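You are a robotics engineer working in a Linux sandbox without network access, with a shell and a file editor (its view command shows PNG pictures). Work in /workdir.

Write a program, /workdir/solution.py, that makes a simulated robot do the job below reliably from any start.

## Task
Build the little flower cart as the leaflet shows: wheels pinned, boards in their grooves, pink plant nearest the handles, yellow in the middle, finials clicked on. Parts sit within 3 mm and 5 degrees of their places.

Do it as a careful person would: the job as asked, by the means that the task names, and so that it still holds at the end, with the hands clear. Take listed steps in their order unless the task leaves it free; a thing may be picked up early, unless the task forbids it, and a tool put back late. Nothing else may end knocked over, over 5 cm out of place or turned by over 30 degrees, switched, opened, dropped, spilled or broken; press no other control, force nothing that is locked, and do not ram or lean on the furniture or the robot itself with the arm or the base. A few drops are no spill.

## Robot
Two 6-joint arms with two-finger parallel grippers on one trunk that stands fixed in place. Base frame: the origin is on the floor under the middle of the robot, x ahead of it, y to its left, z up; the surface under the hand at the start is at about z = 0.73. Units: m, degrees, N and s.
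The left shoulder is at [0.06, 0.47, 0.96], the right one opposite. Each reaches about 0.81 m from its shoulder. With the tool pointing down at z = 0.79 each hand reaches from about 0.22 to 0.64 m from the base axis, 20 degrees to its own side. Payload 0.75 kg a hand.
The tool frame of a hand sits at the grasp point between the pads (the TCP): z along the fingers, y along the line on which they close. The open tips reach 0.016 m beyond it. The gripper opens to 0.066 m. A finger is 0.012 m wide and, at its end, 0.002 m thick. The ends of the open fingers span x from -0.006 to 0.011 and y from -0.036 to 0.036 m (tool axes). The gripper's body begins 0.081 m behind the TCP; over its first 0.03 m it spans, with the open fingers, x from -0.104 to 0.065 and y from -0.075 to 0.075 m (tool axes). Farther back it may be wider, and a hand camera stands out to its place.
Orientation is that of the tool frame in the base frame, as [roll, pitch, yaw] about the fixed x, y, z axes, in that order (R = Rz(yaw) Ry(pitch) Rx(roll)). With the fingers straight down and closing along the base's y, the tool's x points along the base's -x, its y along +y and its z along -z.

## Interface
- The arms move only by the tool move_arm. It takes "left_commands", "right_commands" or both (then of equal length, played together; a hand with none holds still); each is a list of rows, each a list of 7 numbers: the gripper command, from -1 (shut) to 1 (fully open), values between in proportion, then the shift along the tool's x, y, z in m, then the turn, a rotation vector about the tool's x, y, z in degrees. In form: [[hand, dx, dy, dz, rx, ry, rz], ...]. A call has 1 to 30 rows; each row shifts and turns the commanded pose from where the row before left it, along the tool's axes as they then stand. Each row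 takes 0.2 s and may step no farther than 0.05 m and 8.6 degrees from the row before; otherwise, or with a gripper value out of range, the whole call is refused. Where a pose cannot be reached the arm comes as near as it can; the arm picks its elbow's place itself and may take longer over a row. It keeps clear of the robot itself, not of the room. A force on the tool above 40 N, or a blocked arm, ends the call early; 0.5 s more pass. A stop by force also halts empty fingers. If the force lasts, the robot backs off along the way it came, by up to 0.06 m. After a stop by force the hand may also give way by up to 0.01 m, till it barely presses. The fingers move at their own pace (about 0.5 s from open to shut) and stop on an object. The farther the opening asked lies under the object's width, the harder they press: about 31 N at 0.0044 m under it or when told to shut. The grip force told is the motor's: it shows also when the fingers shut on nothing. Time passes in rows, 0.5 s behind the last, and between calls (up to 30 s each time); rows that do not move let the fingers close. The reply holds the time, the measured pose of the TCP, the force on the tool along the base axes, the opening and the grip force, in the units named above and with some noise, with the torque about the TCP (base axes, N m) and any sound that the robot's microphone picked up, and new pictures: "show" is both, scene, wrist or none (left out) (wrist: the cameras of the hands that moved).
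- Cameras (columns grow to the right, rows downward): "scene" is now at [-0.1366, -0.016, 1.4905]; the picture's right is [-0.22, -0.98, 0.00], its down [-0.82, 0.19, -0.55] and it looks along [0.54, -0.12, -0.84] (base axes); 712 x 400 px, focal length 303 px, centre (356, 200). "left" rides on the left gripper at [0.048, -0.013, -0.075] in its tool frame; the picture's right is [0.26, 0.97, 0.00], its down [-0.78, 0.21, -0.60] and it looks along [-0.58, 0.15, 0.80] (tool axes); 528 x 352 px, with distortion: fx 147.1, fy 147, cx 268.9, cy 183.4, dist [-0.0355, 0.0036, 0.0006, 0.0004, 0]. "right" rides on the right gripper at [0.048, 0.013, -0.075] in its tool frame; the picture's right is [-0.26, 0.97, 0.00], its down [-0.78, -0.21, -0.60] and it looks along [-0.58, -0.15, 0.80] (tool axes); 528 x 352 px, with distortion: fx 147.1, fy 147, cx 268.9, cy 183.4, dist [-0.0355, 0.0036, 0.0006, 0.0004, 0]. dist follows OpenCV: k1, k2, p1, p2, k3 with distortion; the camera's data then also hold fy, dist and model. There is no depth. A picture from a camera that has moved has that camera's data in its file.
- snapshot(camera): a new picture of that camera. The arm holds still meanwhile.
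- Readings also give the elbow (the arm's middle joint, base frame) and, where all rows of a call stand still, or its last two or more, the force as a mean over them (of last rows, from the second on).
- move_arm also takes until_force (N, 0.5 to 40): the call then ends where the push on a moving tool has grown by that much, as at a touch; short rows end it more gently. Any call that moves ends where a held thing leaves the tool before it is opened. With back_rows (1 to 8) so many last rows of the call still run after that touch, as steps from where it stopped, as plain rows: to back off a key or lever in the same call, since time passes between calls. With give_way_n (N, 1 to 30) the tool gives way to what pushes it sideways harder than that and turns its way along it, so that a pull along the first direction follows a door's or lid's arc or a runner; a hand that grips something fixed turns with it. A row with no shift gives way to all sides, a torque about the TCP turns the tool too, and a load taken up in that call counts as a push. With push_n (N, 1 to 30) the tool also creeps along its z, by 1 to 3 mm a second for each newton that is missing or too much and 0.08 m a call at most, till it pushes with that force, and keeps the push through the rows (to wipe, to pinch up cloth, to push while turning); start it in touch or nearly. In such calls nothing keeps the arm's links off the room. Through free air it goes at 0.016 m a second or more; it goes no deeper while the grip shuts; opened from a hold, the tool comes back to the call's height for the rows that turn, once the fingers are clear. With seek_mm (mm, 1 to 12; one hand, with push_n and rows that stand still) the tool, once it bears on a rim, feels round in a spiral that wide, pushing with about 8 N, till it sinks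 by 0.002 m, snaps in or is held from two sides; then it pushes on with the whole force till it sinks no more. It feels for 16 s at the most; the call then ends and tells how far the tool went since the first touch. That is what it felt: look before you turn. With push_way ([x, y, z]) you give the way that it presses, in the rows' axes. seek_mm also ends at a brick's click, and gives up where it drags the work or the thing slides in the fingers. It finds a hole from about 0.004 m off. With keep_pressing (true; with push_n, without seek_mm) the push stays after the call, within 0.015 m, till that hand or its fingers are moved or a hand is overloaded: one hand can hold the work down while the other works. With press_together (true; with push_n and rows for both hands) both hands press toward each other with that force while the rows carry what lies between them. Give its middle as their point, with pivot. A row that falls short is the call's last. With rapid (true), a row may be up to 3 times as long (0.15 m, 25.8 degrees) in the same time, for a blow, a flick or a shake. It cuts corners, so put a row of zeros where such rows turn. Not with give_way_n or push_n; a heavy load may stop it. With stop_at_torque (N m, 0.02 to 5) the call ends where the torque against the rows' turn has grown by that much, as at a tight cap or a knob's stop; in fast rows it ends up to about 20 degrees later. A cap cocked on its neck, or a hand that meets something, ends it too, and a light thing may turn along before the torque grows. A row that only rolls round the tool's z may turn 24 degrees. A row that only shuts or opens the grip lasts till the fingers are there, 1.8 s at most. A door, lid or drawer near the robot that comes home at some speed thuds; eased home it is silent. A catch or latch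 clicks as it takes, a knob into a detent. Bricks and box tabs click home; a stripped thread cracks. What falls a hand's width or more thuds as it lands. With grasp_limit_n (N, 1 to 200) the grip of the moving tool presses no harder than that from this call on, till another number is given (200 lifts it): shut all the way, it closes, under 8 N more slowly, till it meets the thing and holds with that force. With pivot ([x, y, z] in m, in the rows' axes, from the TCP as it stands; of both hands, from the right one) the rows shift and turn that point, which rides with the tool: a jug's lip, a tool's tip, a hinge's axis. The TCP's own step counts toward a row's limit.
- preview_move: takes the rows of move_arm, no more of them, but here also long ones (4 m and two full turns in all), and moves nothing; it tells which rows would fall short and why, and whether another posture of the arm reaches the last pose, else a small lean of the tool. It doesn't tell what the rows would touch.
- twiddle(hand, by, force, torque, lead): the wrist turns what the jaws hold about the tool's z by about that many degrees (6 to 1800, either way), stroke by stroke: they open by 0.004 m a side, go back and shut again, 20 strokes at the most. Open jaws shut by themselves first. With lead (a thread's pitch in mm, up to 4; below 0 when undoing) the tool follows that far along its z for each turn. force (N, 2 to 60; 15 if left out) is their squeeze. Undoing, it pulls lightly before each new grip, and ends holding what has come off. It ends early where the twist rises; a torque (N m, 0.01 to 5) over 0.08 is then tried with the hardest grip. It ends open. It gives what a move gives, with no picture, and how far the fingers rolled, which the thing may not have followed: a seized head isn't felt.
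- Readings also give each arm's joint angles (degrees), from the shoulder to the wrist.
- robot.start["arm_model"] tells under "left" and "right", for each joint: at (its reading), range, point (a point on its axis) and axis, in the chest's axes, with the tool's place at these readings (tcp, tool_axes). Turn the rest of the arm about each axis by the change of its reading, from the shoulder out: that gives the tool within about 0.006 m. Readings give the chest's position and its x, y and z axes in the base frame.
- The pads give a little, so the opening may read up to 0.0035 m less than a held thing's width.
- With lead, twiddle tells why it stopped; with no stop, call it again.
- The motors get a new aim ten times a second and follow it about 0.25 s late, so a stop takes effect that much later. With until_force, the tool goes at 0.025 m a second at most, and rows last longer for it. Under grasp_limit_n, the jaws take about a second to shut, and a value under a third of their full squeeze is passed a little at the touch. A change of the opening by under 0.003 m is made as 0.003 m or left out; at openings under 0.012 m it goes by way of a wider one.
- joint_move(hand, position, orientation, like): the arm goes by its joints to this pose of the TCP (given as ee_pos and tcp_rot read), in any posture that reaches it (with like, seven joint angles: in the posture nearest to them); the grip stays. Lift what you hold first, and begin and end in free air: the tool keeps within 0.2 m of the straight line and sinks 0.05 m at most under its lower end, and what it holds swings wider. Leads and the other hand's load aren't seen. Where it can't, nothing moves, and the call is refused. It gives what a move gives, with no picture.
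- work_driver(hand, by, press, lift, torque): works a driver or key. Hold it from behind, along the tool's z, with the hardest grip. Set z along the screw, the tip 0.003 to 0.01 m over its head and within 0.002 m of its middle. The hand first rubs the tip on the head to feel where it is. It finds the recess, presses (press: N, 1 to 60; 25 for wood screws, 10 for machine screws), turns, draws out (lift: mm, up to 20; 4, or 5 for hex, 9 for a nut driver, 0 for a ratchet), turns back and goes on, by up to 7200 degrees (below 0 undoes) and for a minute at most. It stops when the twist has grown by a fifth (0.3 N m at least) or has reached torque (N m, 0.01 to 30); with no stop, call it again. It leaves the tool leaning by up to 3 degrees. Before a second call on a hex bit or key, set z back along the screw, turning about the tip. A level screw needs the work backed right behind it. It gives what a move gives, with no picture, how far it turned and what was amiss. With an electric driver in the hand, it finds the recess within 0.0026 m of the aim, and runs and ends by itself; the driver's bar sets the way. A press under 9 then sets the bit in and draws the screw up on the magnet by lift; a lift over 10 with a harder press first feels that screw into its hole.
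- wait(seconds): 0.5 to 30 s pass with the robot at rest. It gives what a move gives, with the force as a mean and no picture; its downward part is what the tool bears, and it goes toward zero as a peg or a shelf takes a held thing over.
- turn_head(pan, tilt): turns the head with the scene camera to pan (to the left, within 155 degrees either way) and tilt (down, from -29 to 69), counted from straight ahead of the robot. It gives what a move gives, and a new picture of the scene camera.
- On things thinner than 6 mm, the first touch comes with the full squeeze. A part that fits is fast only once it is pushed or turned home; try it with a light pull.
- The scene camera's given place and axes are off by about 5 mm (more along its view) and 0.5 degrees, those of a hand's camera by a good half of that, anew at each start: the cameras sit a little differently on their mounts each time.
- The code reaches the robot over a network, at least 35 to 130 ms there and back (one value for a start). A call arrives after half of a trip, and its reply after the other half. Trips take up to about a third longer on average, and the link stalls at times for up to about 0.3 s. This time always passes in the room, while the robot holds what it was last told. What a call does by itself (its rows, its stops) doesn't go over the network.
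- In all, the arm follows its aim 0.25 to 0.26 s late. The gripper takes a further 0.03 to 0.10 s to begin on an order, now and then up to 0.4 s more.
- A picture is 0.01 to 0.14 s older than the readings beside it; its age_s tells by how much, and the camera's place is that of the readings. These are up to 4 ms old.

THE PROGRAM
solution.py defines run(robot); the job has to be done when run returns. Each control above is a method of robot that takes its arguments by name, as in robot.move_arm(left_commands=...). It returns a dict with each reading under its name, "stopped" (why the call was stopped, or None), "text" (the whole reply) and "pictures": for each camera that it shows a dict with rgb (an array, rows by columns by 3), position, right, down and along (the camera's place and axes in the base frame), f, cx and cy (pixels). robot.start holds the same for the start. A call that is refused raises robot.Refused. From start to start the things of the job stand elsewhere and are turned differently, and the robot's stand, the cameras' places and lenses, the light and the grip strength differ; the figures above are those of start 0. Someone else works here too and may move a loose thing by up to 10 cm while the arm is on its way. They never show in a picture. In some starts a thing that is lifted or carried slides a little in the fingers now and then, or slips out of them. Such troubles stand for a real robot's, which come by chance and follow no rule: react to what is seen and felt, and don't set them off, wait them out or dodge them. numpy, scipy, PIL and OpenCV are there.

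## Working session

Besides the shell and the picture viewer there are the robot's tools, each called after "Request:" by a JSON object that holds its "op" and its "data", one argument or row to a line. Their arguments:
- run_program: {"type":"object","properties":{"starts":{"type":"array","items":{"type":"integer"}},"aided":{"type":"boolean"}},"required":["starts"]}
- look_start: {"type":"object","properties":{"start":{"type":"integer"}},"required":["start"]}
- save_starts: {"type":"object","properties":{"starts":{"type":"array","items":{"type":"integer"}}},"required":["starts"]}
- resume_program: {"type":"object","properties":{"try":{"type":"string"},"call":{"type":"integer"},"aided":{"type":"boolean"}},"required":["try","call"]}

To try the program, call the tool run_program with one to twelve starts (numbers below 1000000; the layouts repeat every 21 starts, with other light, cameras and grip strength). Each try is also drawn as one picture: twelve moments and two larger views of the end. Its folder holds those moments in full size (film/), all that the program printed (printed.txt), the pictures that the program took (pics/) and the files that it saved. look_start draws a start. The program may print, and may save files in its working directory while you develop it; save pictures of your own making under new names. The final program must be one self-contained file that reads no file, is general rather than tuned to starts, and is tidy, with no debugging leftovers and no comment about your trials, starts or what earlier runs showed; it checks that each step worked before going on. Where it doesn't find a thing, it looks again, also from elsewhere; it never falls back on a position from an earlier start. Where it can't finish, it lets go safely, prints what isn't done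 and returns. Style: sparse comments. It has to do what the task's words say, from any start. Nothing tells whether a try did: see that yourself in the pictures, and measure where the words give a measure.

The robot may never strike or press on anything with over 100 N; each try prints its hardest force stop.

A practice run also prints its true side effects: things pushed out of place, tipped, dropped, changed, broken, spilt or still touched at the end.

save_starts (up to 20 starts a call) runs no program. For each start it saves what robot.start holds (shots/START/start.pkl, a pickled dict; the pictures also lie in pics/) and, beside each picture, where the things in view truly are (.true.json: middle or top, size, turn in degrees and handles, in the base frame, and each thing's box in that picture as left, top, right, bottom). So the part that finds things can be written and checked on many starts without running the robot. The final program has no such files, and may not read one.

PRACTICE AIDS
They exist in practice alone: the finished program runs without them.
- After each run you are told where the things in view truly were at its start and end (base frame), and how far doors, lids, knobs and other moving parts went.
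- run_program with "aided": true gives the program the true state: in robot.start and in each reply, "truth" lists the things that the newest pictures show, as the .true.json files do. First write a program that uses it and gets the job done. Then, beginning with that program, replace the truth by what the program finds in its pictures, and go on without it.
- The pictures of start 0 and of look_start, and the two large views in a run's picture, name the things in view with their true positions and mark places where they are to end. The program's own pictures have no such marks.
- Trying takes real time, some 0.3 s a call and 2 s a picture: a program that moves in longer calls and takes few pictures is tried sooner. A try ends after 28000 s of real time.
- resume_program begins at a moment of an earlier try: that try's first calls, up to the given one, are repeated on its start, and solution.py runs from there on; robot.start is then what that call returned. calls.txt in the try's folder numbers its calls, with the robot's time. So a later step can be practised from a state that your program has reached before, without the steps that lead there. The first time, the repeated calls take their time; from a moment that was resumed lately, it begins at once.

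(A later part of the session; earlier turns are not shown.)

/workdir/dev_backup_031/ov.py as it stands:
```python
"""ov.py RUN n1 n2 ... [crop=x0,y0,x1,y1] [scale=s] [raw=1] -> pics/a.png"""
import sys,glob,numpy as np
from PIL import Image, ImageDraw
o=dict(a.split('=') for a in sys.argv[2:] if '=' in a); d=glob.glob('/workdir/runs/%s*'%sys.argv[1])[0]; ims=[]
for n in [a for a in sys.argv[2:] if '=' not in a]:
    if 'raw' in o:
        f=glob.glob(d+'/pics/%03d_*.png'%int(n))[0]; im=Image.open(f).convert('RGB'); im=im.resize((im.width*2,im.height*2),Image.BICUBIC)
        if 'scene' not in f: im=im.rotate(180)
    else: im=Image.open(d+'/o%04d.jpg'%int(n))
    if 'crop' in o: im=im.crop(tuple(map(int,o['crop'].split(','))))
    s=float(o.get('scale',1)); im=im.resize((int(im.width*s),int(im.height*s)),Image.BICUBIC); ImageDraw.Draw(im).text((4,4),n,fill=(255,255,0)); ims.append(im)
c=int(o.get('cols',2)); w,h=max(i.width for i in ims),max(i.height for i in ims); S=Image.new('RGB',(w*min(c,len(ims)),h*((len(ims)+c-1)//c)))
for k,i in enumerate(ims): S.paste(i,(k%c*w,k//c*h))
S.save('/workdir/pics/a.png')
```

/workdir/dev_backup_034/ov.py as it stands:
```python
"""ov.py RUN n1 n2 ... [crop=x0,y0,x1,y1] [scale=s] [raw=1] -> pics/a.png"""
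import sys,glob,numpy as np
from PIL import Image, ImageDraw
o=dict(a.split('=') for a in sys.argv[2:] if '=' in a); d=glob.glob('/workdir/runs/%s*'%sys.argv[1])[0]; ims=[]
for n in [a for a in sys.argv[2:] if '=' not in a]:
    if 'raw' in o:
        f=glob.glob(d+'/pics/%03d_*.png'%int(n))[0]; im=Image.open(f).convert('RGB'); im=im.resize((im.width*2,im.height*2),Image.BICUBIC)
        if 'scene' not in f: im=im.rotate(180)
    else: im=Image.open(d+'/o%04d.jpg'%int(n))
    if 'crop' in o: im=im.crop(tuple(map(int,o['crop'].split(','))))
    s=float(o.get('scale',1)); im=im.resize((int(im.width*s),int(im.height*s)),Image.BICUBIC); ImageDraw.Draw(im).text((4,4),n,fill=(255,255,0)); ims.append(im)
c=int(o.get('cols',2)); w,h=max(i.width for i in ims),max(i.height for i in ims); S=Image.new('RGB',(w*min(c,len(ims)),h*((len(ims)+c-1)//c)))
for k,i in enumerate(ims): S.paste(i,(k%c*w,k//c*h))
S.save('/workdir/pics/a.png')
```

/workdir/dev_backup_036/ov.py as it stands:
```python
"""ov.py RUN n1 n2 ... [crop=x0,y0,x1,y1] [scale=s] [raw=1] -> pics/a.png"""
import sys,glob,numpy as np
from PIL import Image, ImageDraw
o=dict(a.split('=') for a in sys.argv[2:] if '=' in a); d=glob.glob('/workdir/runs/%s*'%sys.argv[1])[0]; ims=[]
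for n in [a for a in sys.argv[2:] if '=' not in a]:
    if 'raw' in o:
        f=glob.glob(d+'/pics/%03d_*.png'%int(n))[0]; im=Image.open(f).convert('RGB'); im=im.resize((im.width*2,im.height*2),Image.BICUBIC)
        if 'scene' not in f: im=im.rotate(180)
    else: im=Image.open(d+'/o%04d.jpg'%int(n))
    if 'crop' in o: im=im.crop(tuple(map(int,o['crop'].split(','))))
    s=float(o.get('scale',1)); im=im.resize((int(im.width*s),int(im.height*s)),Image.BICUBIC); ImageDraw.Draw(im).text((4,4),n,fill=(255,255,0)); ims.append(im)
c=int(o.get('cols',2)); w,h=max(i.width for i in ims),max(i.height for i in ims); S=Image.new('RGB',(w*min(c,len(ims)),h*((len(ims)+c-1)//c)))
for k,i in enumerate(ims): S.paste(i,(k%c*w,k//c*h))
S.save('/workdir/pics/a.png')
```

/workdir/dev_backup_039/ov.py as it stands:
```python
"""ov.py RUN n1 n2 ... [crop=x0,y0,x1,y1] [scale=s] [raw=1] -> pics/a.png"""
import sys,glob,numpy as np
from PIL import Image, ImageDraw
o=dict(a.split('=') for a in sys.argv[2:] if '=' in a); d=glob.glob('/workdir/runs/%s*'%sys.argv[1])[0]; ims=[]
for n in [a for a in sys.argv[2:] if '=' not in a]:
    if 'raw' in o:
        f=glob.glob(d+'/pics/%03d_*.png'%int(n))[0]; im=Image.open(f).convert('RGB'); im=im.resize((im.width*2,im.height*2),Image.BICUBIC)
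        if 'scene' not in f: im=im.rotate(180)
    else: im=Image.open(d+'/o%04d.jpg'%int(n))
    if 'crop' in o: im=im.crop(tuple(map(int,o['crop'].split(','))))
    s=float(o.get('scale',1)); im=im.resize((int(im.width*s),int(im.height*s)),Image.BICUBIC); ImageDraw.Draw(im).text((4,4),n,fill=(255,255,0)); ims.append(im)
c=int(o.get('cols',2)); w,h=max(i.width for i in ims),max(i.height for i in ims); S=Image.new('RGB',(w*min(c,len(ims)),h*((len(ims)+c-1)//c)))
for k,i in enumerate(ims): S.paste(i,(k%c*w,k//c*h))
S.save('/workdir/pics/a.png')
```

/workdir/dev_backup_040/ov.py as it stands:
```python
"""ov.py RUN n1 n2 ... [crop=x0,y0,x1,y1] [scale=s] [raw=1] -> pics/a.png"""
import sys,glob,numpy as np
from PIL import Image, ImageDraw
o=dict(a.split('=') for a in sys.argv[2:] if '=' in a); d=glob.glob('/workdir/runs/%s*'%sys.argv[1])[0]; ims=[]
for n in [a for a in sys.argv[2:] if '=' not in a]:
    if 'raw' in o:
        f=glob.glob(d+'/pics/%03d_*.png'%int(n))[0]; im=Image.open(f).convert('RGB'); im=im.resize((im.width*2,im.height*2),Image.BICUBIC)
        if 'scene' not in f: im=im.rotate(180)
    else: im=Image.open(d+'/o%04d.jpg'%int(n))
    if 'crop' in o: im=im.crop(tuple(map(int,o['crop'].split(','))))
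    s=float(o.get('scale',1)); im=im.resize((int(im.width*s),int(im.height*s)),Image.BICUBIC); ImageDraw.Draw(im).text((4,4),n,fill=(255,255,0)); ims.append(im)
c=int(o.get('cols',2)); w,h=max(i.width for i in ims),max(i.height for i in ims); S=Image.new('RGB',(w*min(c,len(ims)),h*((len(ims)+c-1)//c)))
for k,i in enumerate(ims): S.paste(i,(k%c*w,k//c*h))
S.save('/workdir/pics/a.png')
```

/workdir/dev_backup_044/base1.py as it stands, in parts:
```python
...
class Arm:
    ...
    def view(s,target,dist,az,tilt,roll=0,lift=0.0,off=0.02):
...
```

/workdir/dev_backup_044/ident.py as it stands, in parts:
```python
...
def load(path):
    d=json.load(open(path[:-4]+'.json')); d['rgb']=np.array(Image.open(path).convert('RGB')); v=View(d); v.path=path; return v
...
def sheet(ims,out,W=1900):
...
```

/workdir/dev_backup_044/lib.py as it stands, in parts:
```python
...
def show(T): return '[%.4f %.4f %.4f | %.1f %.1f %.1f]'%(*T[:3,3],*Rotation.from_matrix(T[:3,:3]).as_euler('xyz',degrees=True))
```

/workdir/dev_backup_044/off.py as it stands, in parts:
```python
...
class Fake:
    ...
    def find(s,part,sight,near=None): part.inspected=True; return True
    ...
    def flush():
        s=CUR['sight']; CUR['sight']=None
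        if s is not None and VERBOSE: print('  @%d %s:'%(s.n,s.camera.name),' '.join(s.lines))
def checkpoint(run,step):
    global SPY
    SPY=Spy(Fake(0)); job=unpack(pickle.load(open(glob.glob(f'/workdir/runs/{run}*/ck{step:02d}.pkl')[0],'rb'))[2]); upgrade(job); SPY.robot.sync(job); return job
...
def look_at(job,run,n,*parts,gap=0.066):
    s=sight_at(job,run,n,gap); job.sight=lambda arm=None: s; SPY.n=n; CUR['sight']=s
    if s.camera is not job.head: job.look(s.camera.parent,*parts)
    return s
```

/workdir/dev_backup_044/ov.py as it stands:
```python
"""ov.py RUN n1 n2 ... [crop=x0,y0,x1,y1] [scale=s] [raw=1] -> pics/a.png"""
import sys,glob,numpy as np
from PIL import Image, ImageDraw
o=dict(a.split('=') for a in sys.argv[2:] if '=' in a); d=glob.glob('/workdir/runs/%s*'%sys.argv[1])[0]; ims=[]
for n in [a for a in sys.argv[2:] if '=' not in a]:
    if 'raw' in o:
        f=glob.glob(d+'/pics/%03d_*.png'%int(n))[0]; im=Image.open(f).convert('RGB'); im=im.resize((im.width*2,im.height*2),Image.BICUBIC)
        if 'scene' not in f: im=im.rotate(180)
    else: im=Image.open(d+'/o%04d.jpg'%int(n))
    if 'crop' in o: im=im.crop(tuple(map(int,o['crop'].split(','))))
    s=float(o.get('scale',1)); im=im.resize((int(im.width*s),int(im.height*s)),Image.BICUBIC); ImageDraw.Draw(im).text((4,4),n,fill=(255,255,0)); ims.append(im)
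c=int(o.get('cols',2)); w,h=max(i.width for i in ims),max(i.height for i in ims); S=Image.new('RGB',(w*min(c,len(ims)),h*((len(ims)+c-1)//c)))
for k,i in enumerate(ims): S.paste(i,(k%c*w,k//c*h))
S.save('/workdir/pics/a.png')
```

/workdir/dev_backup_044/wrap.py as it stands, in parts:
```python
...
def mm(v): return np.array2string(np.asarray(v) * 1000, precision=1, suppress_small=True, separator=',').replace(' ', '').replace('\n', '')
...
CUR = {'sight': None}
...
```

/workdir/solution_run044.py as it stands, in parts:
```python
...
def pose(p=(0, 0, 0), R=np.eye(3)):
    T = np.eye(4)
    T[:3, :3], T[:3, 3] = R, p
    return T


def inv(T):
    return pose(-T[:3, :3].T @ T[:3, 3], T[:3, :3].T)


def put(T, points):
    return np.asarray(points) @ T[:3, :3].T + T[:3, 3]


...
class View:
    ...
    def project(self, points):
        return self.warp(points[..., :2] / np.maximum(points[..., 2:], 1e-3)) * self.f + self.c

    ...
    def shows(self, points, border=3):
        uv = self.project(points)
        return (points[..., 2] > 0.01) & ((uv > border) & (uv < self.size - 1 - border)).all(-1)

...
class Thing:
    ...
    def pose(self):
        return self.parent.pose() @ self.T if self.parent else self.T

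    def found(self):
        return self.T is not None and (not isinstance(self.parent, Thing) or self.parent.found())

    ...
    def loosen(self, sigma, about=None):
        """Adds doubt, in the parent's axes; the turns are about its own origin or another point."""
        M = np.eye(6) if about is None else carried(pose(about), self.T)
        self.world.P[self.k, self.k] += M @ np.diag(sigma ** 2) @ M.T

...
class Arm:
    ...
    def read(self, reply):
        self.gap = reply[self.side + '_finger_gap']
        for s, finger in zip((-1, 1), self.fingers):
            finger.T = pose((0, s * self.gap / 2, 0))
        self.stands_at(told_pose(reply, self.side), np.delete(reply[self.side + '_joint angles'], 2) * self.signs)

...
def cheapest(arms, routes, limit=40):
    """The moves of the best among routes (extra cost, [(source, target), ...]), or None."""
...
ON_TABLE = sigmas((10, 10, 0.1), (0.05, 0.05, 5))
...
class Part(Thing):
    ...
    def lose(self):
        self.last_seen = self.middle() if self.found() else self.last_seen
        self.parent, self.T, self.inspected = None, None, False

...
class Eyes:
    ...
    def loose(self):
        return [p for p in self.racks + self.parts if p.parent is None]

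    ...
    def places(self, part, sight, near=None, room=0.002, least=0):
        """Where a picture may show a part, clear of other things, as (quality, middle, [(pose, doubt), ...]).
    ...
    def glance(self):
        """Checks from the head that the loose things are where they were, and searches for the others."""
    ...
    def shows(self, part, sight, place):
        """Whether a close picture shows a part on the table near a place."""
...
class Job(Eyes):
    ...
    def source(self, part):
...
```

```bash
cd /workdir && cat > dev/t50.py <<'E'
exec(open('/workdir/dev/off.py').read())
def pic(run,n): return load(glob.glob(f'/workdir/runs/{run}/pics/{n:03d}_*.png')[0])
def see(job,run,n,*parts):
    global picture
    keep=picture; picture=lambda r,k: pic(r,k)
    try: return look_at(job,run,n,*parts)
    finally: picture=keep
E
cat > /tmp/t1.py <<'E'
exec(open('/workdir/dev/t50.py').read())
job=checkpoint('045_start108',3)
print(show(job.cart.pose()))
wheels=[p for p in job.parts if p.name=='wheel']; w=[p for p in wheels if p.parent is not job.cart][0]
w.lose(); w.awry=True
job.cart.loosen(ON_TABLE); job.racks[0].loosen(ON_TABLE)
for p in job.loose():
    if p.found() and 'plant' in p.name: p.lose()
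s=see(job,'044_start108',532); job.glance(); flush()
for n in (528,546,555,560,564):
    s=see(job,'044_start108',n)
    print([(round(q,2),mm(m)) for q,m,_ in job.places(w,s)])
    job.find(w,s); flush()
    if w.found():
        src=job.source(w); mv=cheapest(job.arms,[(0,[(src,src)])]); print('take',mv and (mv[0].arm.side,mv[0].cost))
    w.lose()
E
python /tmp/t1.py 2>&1 | cut -c1-250
```

```text
[348.0 2.5 730.0 | 0.0 -0.0 -89.9]
#532 0s find pink plant [320.8 -262.0 730.0 | -0.0 0.0 -0.0]
#532 0s find yellow plant [383.0 -361.7 730.0 | -0.0 -0.0 0.0]
#532 0s find purple plant [440.4 -217.3 730.0 | 0.0 -0.0 0.0]
#532 0s find wheel [203.1 -51.8 766.9 | 90.0 -0.0 105.0]
  @532 scene: (wheel 0.08) (board 0.57) (canopy 0.56) (chassi 0.45) (finial 0.28) (finial 0.23) (linch 0.26) (linch 0.33) pink 0.86/15~0.3 ; (pink 0.60) yellow 0.83/15~2.1 ; (yellow 0.48) purple 0.90/15~0.7 ; (purple 0.52) wheel 0.61/12~1.2 ; (wheel 
[(np.float64(0.07), '[216.5,-63.5,766.9]'), (np.float64(0.06), '[219.9,-43.3,758.9]'), (np.float64(0.01), '[222.1,-28.6,765.7]')]
#528 0s find wheel False
  @528 left: f0.89 !wheelR 0.20/66~2.2 boardR 1.00/29~2.3 chassi 0.82/776~6.2 pink 0.82/24~1.8 wheel 0.87/63~6.2 ; <wheel [1.3, 0.6]> !wheel 0.07/40~0.6 ; <wheel [0.8, 0.9]> !wheel 0.06/38~0.4 ; !wheel 0.13/30~0.2 ;
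[]
#546 0s find wheel False
  @546 right: f0.95 canopy 0.92/37~0.8 chassi 0.72/209~2.2 wheel 0.73/59~2.1 ;
#555 0s find wheel rack [556.5 -165.4 730.0 | 0.0 0.0 72.6]
[(np.float64(0.1), '[205.7,-38.9,766.9]'), (np.float64(0.08), '[204.6,-55.4,766.9]')]
#555 0s find wheel False
  @555 right: f0.96 {no 0.65>0.64} !wheelR 0.09/67~1.4 boardR 0.65/7~1.1 chassi 0.69/383~0.5 pink 0.90/38~1.1 yellow 0.84/18~2.2 wheel 0.82/54~0.7 !pole 0.07/8~1.5 ; <wheel [6.1, 4.6]> wheelR 0.52/33~5.9 ; (wheel 0.68) <wheel [1.9, 3.7, 2.4, 2.9]> !w
[(np.float64(0.04), '[209.9,-49.4,758.9]'), (np.float64(0.04), '[213.5,-36.2,766.9]'), (np.float64(0.01), '[215.3,-65.2,766.9]')]
#560 0s find wheel False
  @560 right: f0.96 chassi 0.75/440~0.4 pink 0.69/44~0.5 yellow 0.89/9~0.8 purple 0.69/25~0.8 wheel 0.79/28~0.4 ; !wheel 0.07/52~0.2 ; <wheel [3.1, 2.8, 3.2]> !wheel 0.15/48~0.4 ; !wheel 0.12/44~0.7 ;
[(np.float64(0.04), '[209.1,-88.6,766.9]')]
#564 0s find wheel False
  @564 right: f0.88 wheelR 0.58/113~6.9 chassi 0.84/161~0.6 pink 0.52/30~0.9 purple 0.96/66~1.3 !pole 0.05/23~3.0 ; !wheel 0.16/86~0.3 ;
```

```bash
cd /workdir && sed -n 573,620p runs/045_start108/log.txt | cut -c1-200 | grep -v "find finial False" | head -30; python dev/ov.py 045_start108 1810 1848 1985 1998 2002 2006 scale=0.5 cols=3
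```

```text
  @1998 right: f0.90 {no 0.59>0.66} wheelR 0.72/115~0.7 boardR 0.87/47~1.2 !chassi 0.31/99~0.6 side 0.47/38~0.5 ;
  @2002 right: f0.98 wheelR 0.94/152~1.0 boardR 0.94/39~1.2 chassi 0.45/67~0.3 ;
  @2006 scene: (wheel 0.70) (board 0.62) (chassi 0.20) (finial 0.31)
  @2007 scene: (wheel 0.70) (board 0.62) (chassi 0.20) (finial 0.28)
  @2012 right: f0.96 wheelR 0.96/133~0.3 chassi 0.42/32~0.2 !wheel 0.15/58~0.2 ; !finial 0.20/5~0.0 ;
  @2020 left: f1.00 wheelR 0.99/219~1.1 boardR 1.00/11~1.6 chassi 0.47/117~1.0 !wheel 0.03/49~1.0 side 0.88/17~0.9 ; <finial [0.8, 1.2, 0.9, 0.9]> !finial 0.30/24~0.3 ;
  @2024 left: f0.99 wheelR 0.86/163~0.7 chassi 0.69/22~0.1 !wheel 0.38/68~0.3 ;
  @2032 right: f1.00 wheelR 0.96/196~0.5 boardR 0.90/53~0.4 canopy 0.92/142~0.2 chassi 0.50/115~0.3 !pink 0.08/7~0.2 !yellow 0.33/8~0.2 !purple 0.29/16~0.2 !wheel 0.26/64~0.2 pole 0.64/38~0.2 !pole 0.
  @2040 left: f0.99 {no 0.62>0.68} boardR 0.89/104~1.0 chassi 0.48/150~1.0 pole 0.59/10~1.0 !side 0.35/7~1.1 tail 0.67/32~1.0 ; <finial [0.2, 0.2, 0.0, 0.3]> !finial 0.10/10~0.1 ;
  @2049 right: f0.91 boardR 0.93/48~2.1 canopy 0.98/144~0.8 chassi 0.62/118~1.1 pink 0.50/21~1.1 !yellow 0.22/30~1.0 !purple 0.25/21~0.8 wheel 0.57/104~0.9 side 0.98/127~1.0 !side 0.20/13~0.9 ;
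  @2054 right: f1.00 wheelR 0.79/225~0.6 boardR 0.83/34~0.8 chassi 0.60/121~0.5 !pink 0.19/8~0.6 !yellow 0.28/9~0.6 purple 0.44/11~0.5 !wheel 0.24/58~0.5 side 0.91/55~0.8 ;
  @2062 left: f1.00 {no 0.64>0.63} chassi 0.62/86~1.3 !wheel 0.38/50~1.2 side 0.99/38~1.2 ;
  @2070 right: f0.86 wheelR 1.00/34~1.7 canopy 0.80/53~0.8 chassi 0.75/128~1.3 !yellow 0.15/10~1.0 !purple 0.35/18~0.9 pole 0.69/44~0.9 side 0.76/27~0.9 ;
  @2078 left: f0.97 {no 0.64>0.70} wheelR 0.77/22~1.7 boardR 0.73/192~0.9 chassi 0.45/132~1.2 !pink 0.25/13~1.0 !yellow 0.25/8~1.1 !purple 0.08/8~1.2 wheel 0.73/22~1.2 pole 0.84/35~0.9 side 0.61/44~1.
  @2085 right: f1.00 wheelR 0.96/23~1.2 ;
  @2091 left: f1.00 boardR 0.77/424~1.2 ;
  @2098 right: f0.94 wheelR 0.84/89~0.9 ;
  @2106 left: f1.00 boardR 0.70/97~0.9 ;
  @2113 right: f0.97
  @2119 left: f1.00 boardR 0.91/298~0.5 ;
  @2123 left: f0.97 boardR 0.86/115~2.6 ;
  @2128 left: f0.96 boardR 0.80/179~2.8 ;
  @2133 left: f0.97 boardR 0.80/59~2.9 ;
#2133 3275s RECOVER the finial is not to be seen
```

View /workdir/pics/a.png

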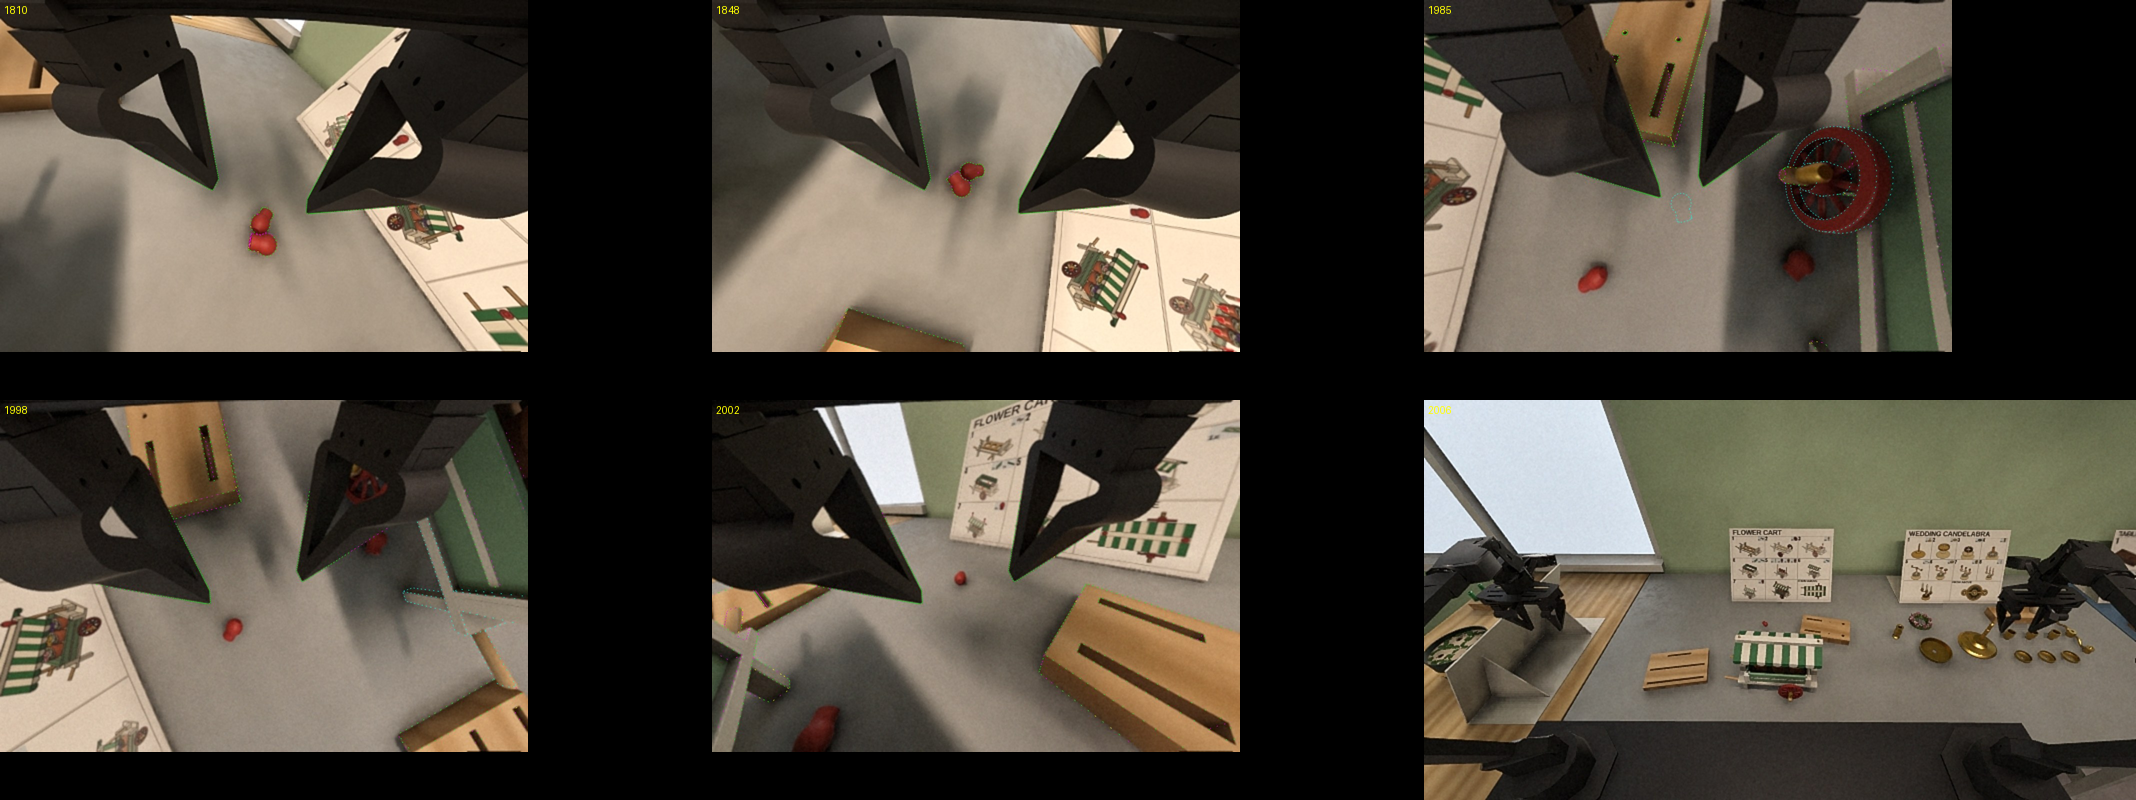

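```bash
cd /workdir && python dev/ov.py 045_start108 2012 2020 2024 2032 2040 2062 2070 2078 2054 scale=0.5 cols=3 && cp pics/a.png pics/b.png
```

```text
(no output)
```

View /workdir/pics/b.png

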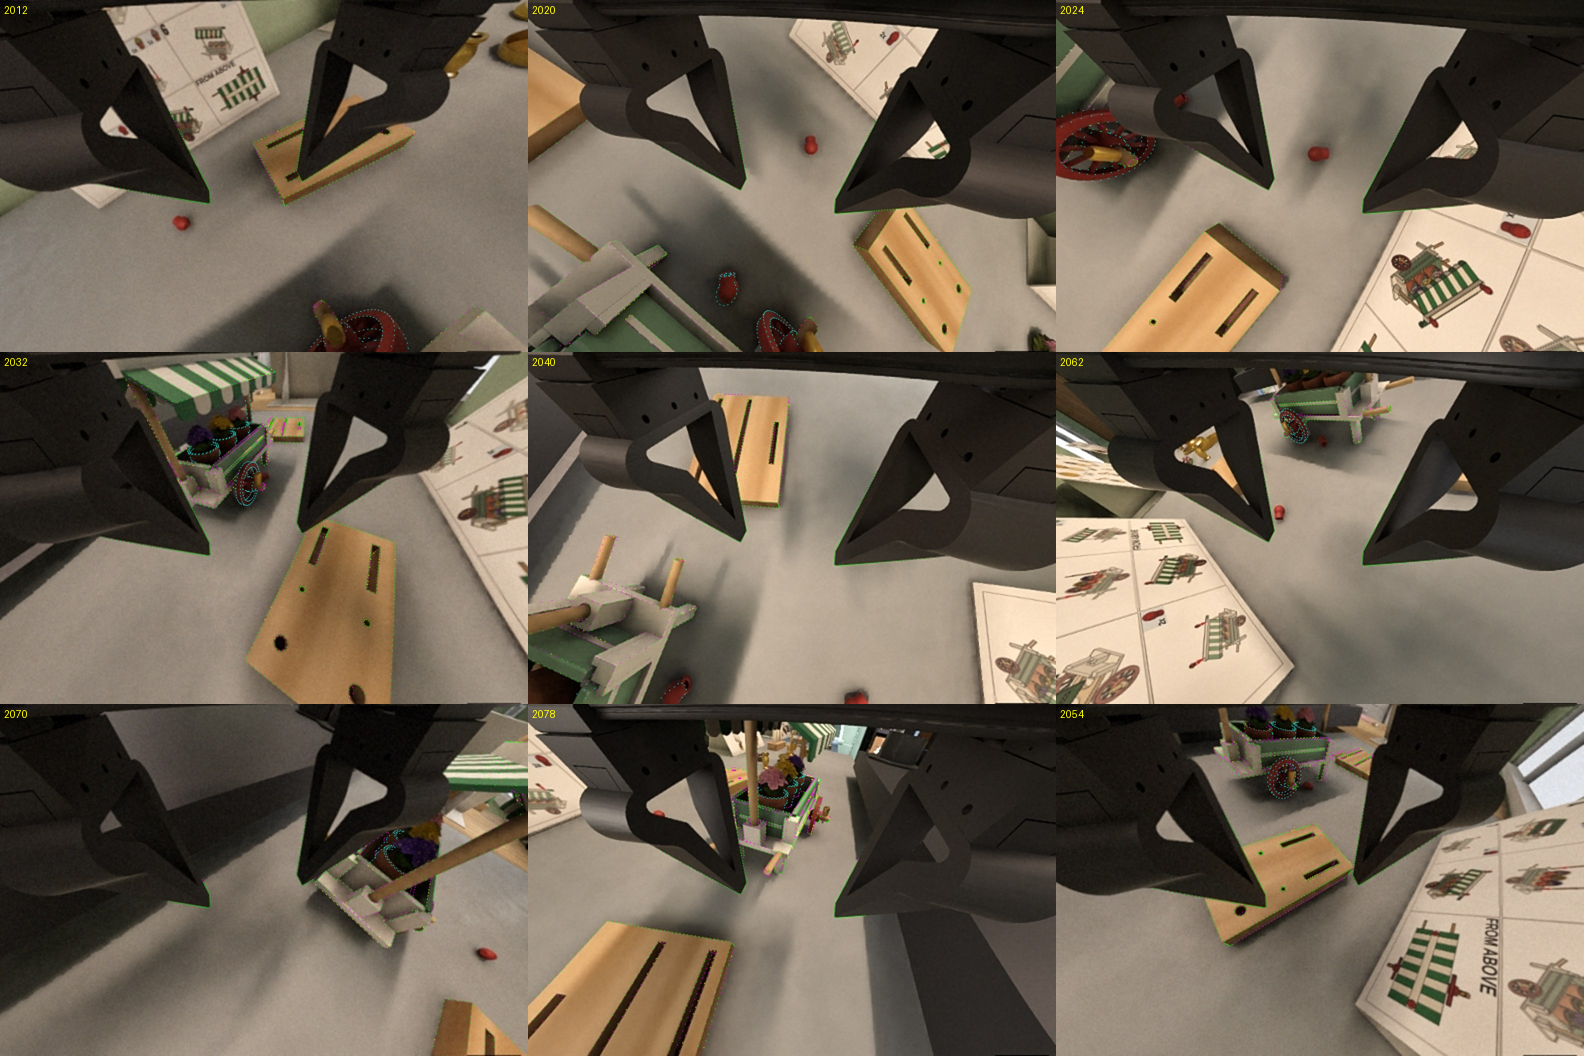

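```bash
cd /workdir && cat > /tmp/t2.py <<'E'
exec(open('/workdir/dev/t50.py').read())
job=checkpoint('045_start108',3)
job.cart.loosen(ON_TABLE)
ims=[]
for n in (546,555,564,519):
    s=see(job,'044_start108',n); CUR['sight']=None
    im=cv2.resize((s.view.rgb*1.8).clip(0,255).astype(np.uint8),None,fx=1.6,fy=1.6); cam=s.camera.pose()
    for x,z,col in ((0.183,0.73,(255,0,0)),(0.183,0.826,(0,255,0)),(0.14,0.73,(255,255,0)),(0.1,0.73,(0,255,255)),(0.183,0.79,(255,0,255))):
        p=put(inv(cam),np.c_[np.full(60,x),np.linspace(-0.4,0.6,60),np.full(60,z)]); p=p[s.view.shows(p)]
        for u in s.view.project(p): cv2.circle(im,tuple(int(v) for v in (u+0.5)*1.6),1,col,-1)
    ims.append(im[::-1,::-1])
sheet(ims,'/workdir/pics/a.png',1750)
E
python /tmp/t2.py 2>&1 | cut -c1-250
```

```text
#555 0s find wheel rack [562.0 -169.3 730.0 | 0.0 0.0 78.8]
#564 0s find pink plant [318.4 -261.2 730.0 | -0.0 -0.0 -0.0]
```

View /workdir/pics/a.png

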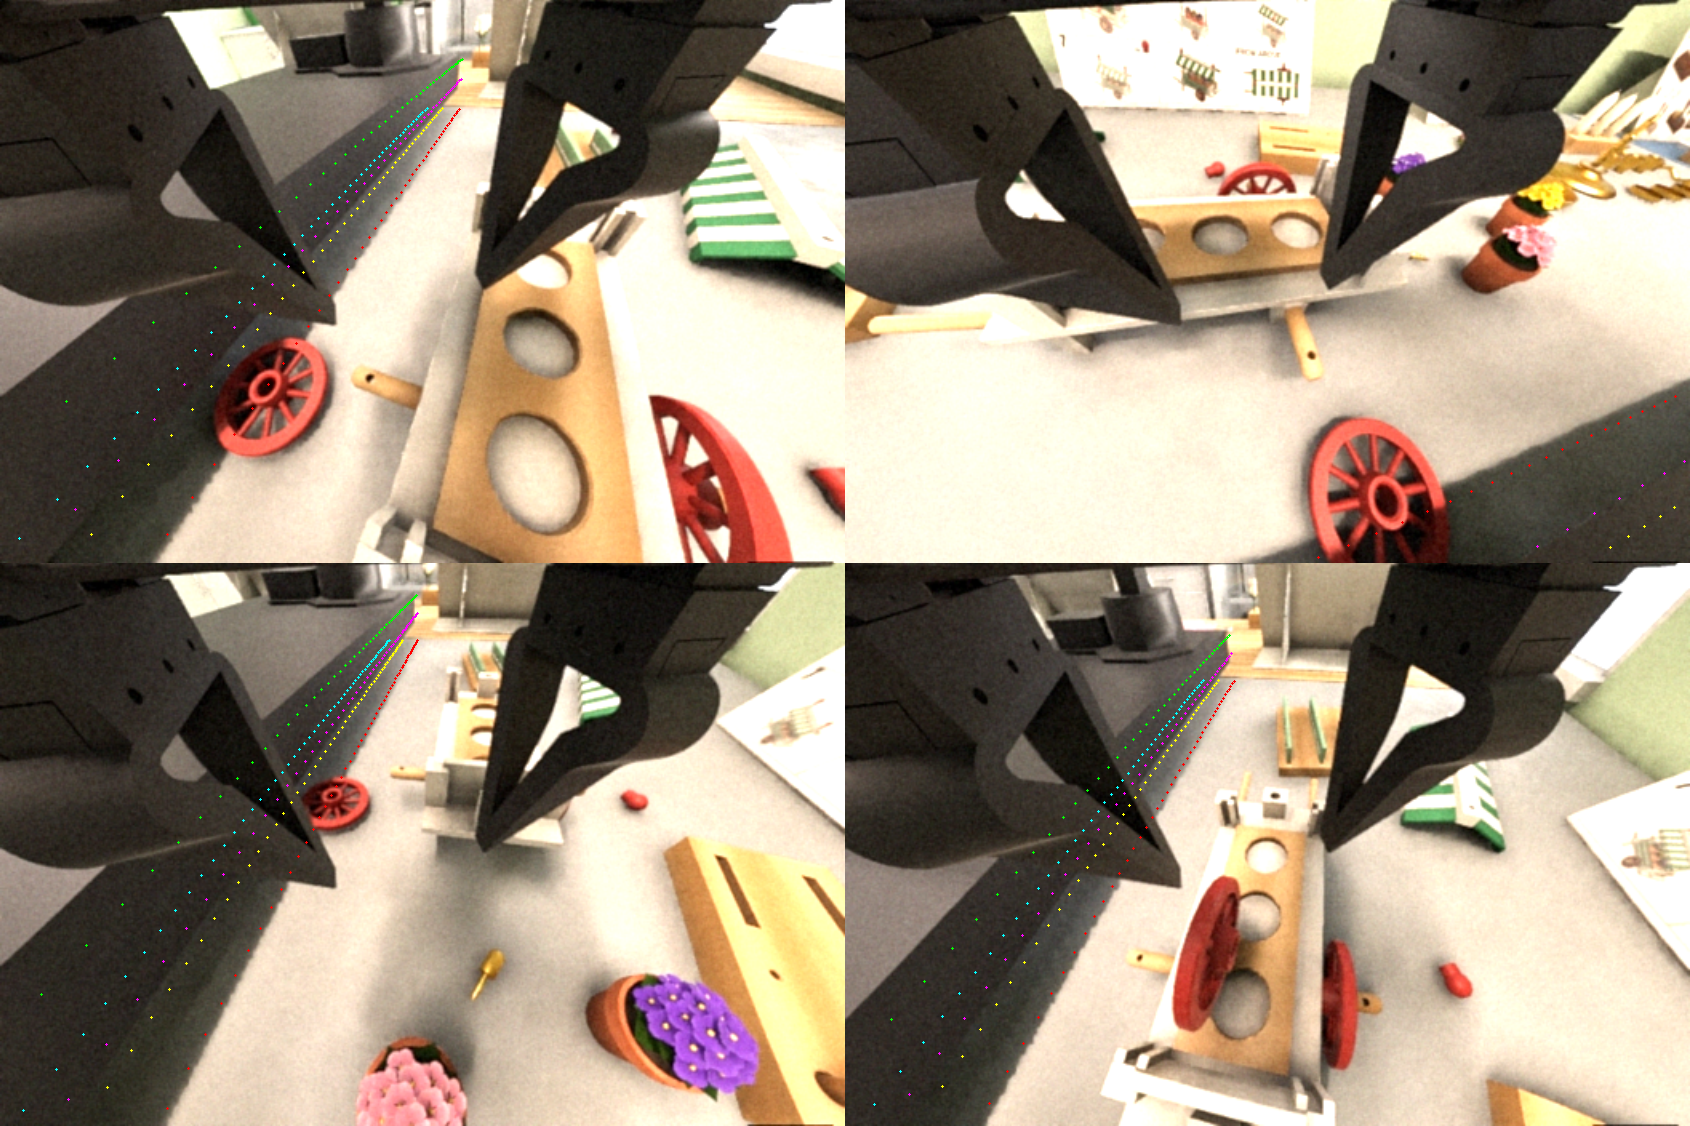

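```bash
cd /workdir; wc -l dev/[0-9]*.py; cat dev/30_shapes.py
```

```text
   104 dev/10_math.py
   279 dev/20_solid.py
   200 dev/25_edges.py
    87 dev/30_shapes.py
   102 dev/40_world.py
   243 dev/45_search.py
   280 dev/50_arm.py
   357 dev/55_plan.py
   372 dev/60_eyes.py
   159 dev/65_fit.py
   479 dev/70_job.py
  2662 total


# ---------------------------------------------------------------- the kit and the robot as solids

def chassis():
    """Origin on the table under the deck's middle; the handles point along -x."""
    seats = [Cone(WOOD, (x, 0, 56), (x, 0, 64), 18.1) for x in (-53, 0, 53)]
    pin_holes = [Cone(DARK, (40, y, 30), (40, y, 48), 2.5, edges=False) for y in (-80.8, 80.8)]
    solids = [box(WHITE, (-119, 119), (-50, 50), (48, 56)), box(WOOD, (-81, 81), (-32, 32), (56, 64), cuts=seats),
              box(WHITE, (87, 93), (-38.5, 38.5), (56, 94)), box(WHITE, (31, 49), (-49.8, 49.8), (30, 48)),
              Cone(WOOD, (40, -89, 39), (40, 89, 39), 6, cuts=pin_holes)]
    marks, a = [], np.arange(12) * np.pi / 6
    for s in (-1, 1):
        solids += [box(WHITE, (s * 100, s * 118), (-11, 11), (56, 80), cuts=[
                       Cone(DARK, (s * 109, 0, 56), (s * 109, 0, 78.7), 5.4),
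                       Cone(WHITE, (s * 109, 0, 78.7), (s * 109, 0, 80), 5.4, 6.7, edges=False)]),
                   Cone(WOOD, (-119, s * 38, 52), (-160, s * 38, 58.5), 4),
                   box(WHITE, (-106, -94), (s * 30, s * 42), (0, 48)),
                   box(WHITE, (34, 46), (s * 28, s * 34), (0, 30), edges=False),
                   Cone(WOOD, (40, s * 89, 39), (40, s * 92, 39), 6, 3.8)]
        marks.append(np.c_[40 + 2.5 * np.cos(a), s * 80.8 + 2.5 * np.sin(a), 39 + np.sqrt(36 - (2.5 * np.cos(a)) ** 2)])
        for t in (-1, 1):
            solids.append(box(WHITE, (s * 82, s * 98), (t * 34, t * 50), (56, 90), cuts=[
                box(DARK, (s * 82, s * 86.6), (t * 38.6, t * 45.4), (56, 90)),
                box(DARK, (s * 86.6, s * 93.4), (t * 34, t * 38.6), (56, 90))]))
    return Shape(solids, marks)


def wheel():
    bore = [Cone(DARK, (0, 0, -11), (0, 0, 11), 6.4, edges=False)]
    bore += [Cone(DARK, (0, 0, s * 9.6), (0, 0, s * 11), 6.4, 7.8, edges=False) for s in (-1, 1)]
    rim = Cone(RED, (0, 0, -4), (0, 0, 4), 36.6, cuts=[Cone(RED, (0, 0, -4), (0, 0, 4), 29)])
    return Shape([rim] + lathe(RED, [(-11, 10), (0, 12.6), (11, 10)], cuts=bore))


def board(half):
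    return Shape([box(SAGE, (-half, half), (-3, 3), (-19, 19)),
                  box(WHITE, (7.5 - half, half - 7.5), (-3.1, 3.1), (-2.3, 2.3))])


def plant(colour):
    soil = [Cone(DARK, (0, 0, 40), (0, 0, 43.5), 20.5)]
    return Shape([*lathe(CLAY, [(0, 16.3), (32, 21.2)]), Cone(CLAY, (0, 0, 32), (0, 0, 43.5), 23, cuts=soil),
                  *lathe(DARK, [(40, 12), (55, 17)], edges=False),
                  *lathe(colour, [(55, 20.5), (63, 18.5), (71, 7)], edges=False)])


def canopy():
    solids = [box(WHITE, (-121, 121), (-9, 9), (33, 49),
                  cuts=[Cone(DARK, (x, 0, 33), (x, 0, 49), 3.6) for x in (-109, 109)])]
    for s, k in itertools.product((-1, 1), range(11)):
        colour, xs = (GREEN, WHITE)[k % 2], (22 * k - 121, 22 * k - 99)
        slope = pose((0, 0, 41.3 * MM), rz(90 - 90 * s) @ rx(-25.5))
        solids += [box(colour, xs, (9, 61), (-2, 0), T=slope), box(colour, xs, (s * 53, s * 55), (0, 15), edges=False)]
    return Shape(solids)


def finger(s):
    """In the tool's axes, with the jaws shut."""
    sections = [(16, -1.65, 8.45, -0.1, 1.74), (-36, -20.7, 18.6, 5.24, 24.8), (-44, -23, 26, 6, 25.5),
                (-58, -25, 28, 7, 27), (-81, -23, 22, 8, 27)]
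    sections = [(z, x0, x1, s * y0, s * y1) for z, x0, x1, y0, y1 in sections]
    return Shape([Block(BLACK, a, b, edges=a[0] > 0) for a, b in zip(sections, sections[1:])])


CHASSIS, WHEEL, CANOPY = chassis(), wheel(), canopy()
SIDE_BOARD, TAIL_BOARD = board(86), board(38)
PLANTS = {'pink': plant(PINK), 'yellow': plant(YELLOW), 'purple': plant(PURPLE)}
PIN = Shape([Cone(BRASS, (0, 0, -18.5), (0, 0, -15), 0.6, 2, edges=False),
             *lathe(BRASS, [(-15, 2), (0, 2), (0, 5.7), (14.8, 5.7), (16.5, 4.1)])])
POLE = Shape(lathe(WOOD, [(0, 5), (130, 5), (130, 3.2), (150.5, 3.2), (154, 1.6)]))
FINIAL = Shape([Ball(RED, (0, 0, 3), 9.2),
                Cone(RED, (0, 0, -12), (0, 0, -2), 6.8, cuts=[Cone(DARK, (0, 0, -12), (0, 0, -2), 3.4)])])
BOARD_RACK = Shape([box(WOOD, (-97.5, 97.5), (-65, 65), (0, 18), cuts=[
    box(DARK, (-half, half), (y - 3.5, y + 3.5), (6, 18)) for y, half in ((-50, 87), (0, 87), (50, 39))])])
WHEEL_RACK = Shape([box(WOOD, (-90, 90), (-50, 50), (0, 27), cuts=[hole for y in (-30, 30) for hole in (
    box(DARK, (-75, -15), (y - 4.5, y + 4.5), (6, 27)),
    Cone(DARK, (15, y, 6), (15, y, 27), 2.8), Cone(DARK, (65, y, 6), (65, y, 27), 5.6))])])
LEAFLET = Shape([box(WHITE, (0, 3), (-210, 210), (0, 297), T=pose(R=ry(26)))])
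FINGERS = finger(-1), finger(1)
PALM_BOXES = [((-24, 28), (-75, 75), (-103, -81)), ((-104, -24), (-28, 28), (-138, -96)), ((28, 65), (-32, 32), (-110, -72))]
PALM = Shape([*(box(BLACK, *sides, edges=False) for sides in PALM_BOXES),
              box(BLACK, (15, 28), (-70, 70), (-81, -73), edges=False),
              Cone(BLACK, (0, 0, -103), (0, 0, -225), 42, edges=False)])
LINK = Shape([Cone(BLACK, (0, 0, -30), (0, 0, 330), 42, edges=False)])
BEYOND = Shape([box(UNKNOWN, (200, 900), (s * 520, s * 900), (730, 850)) for s in (-1, 1.25)])
PLINTH = Shape([box(BLACK, (-300, 183), (-650, 650), (0, 96), edges=False)])
```

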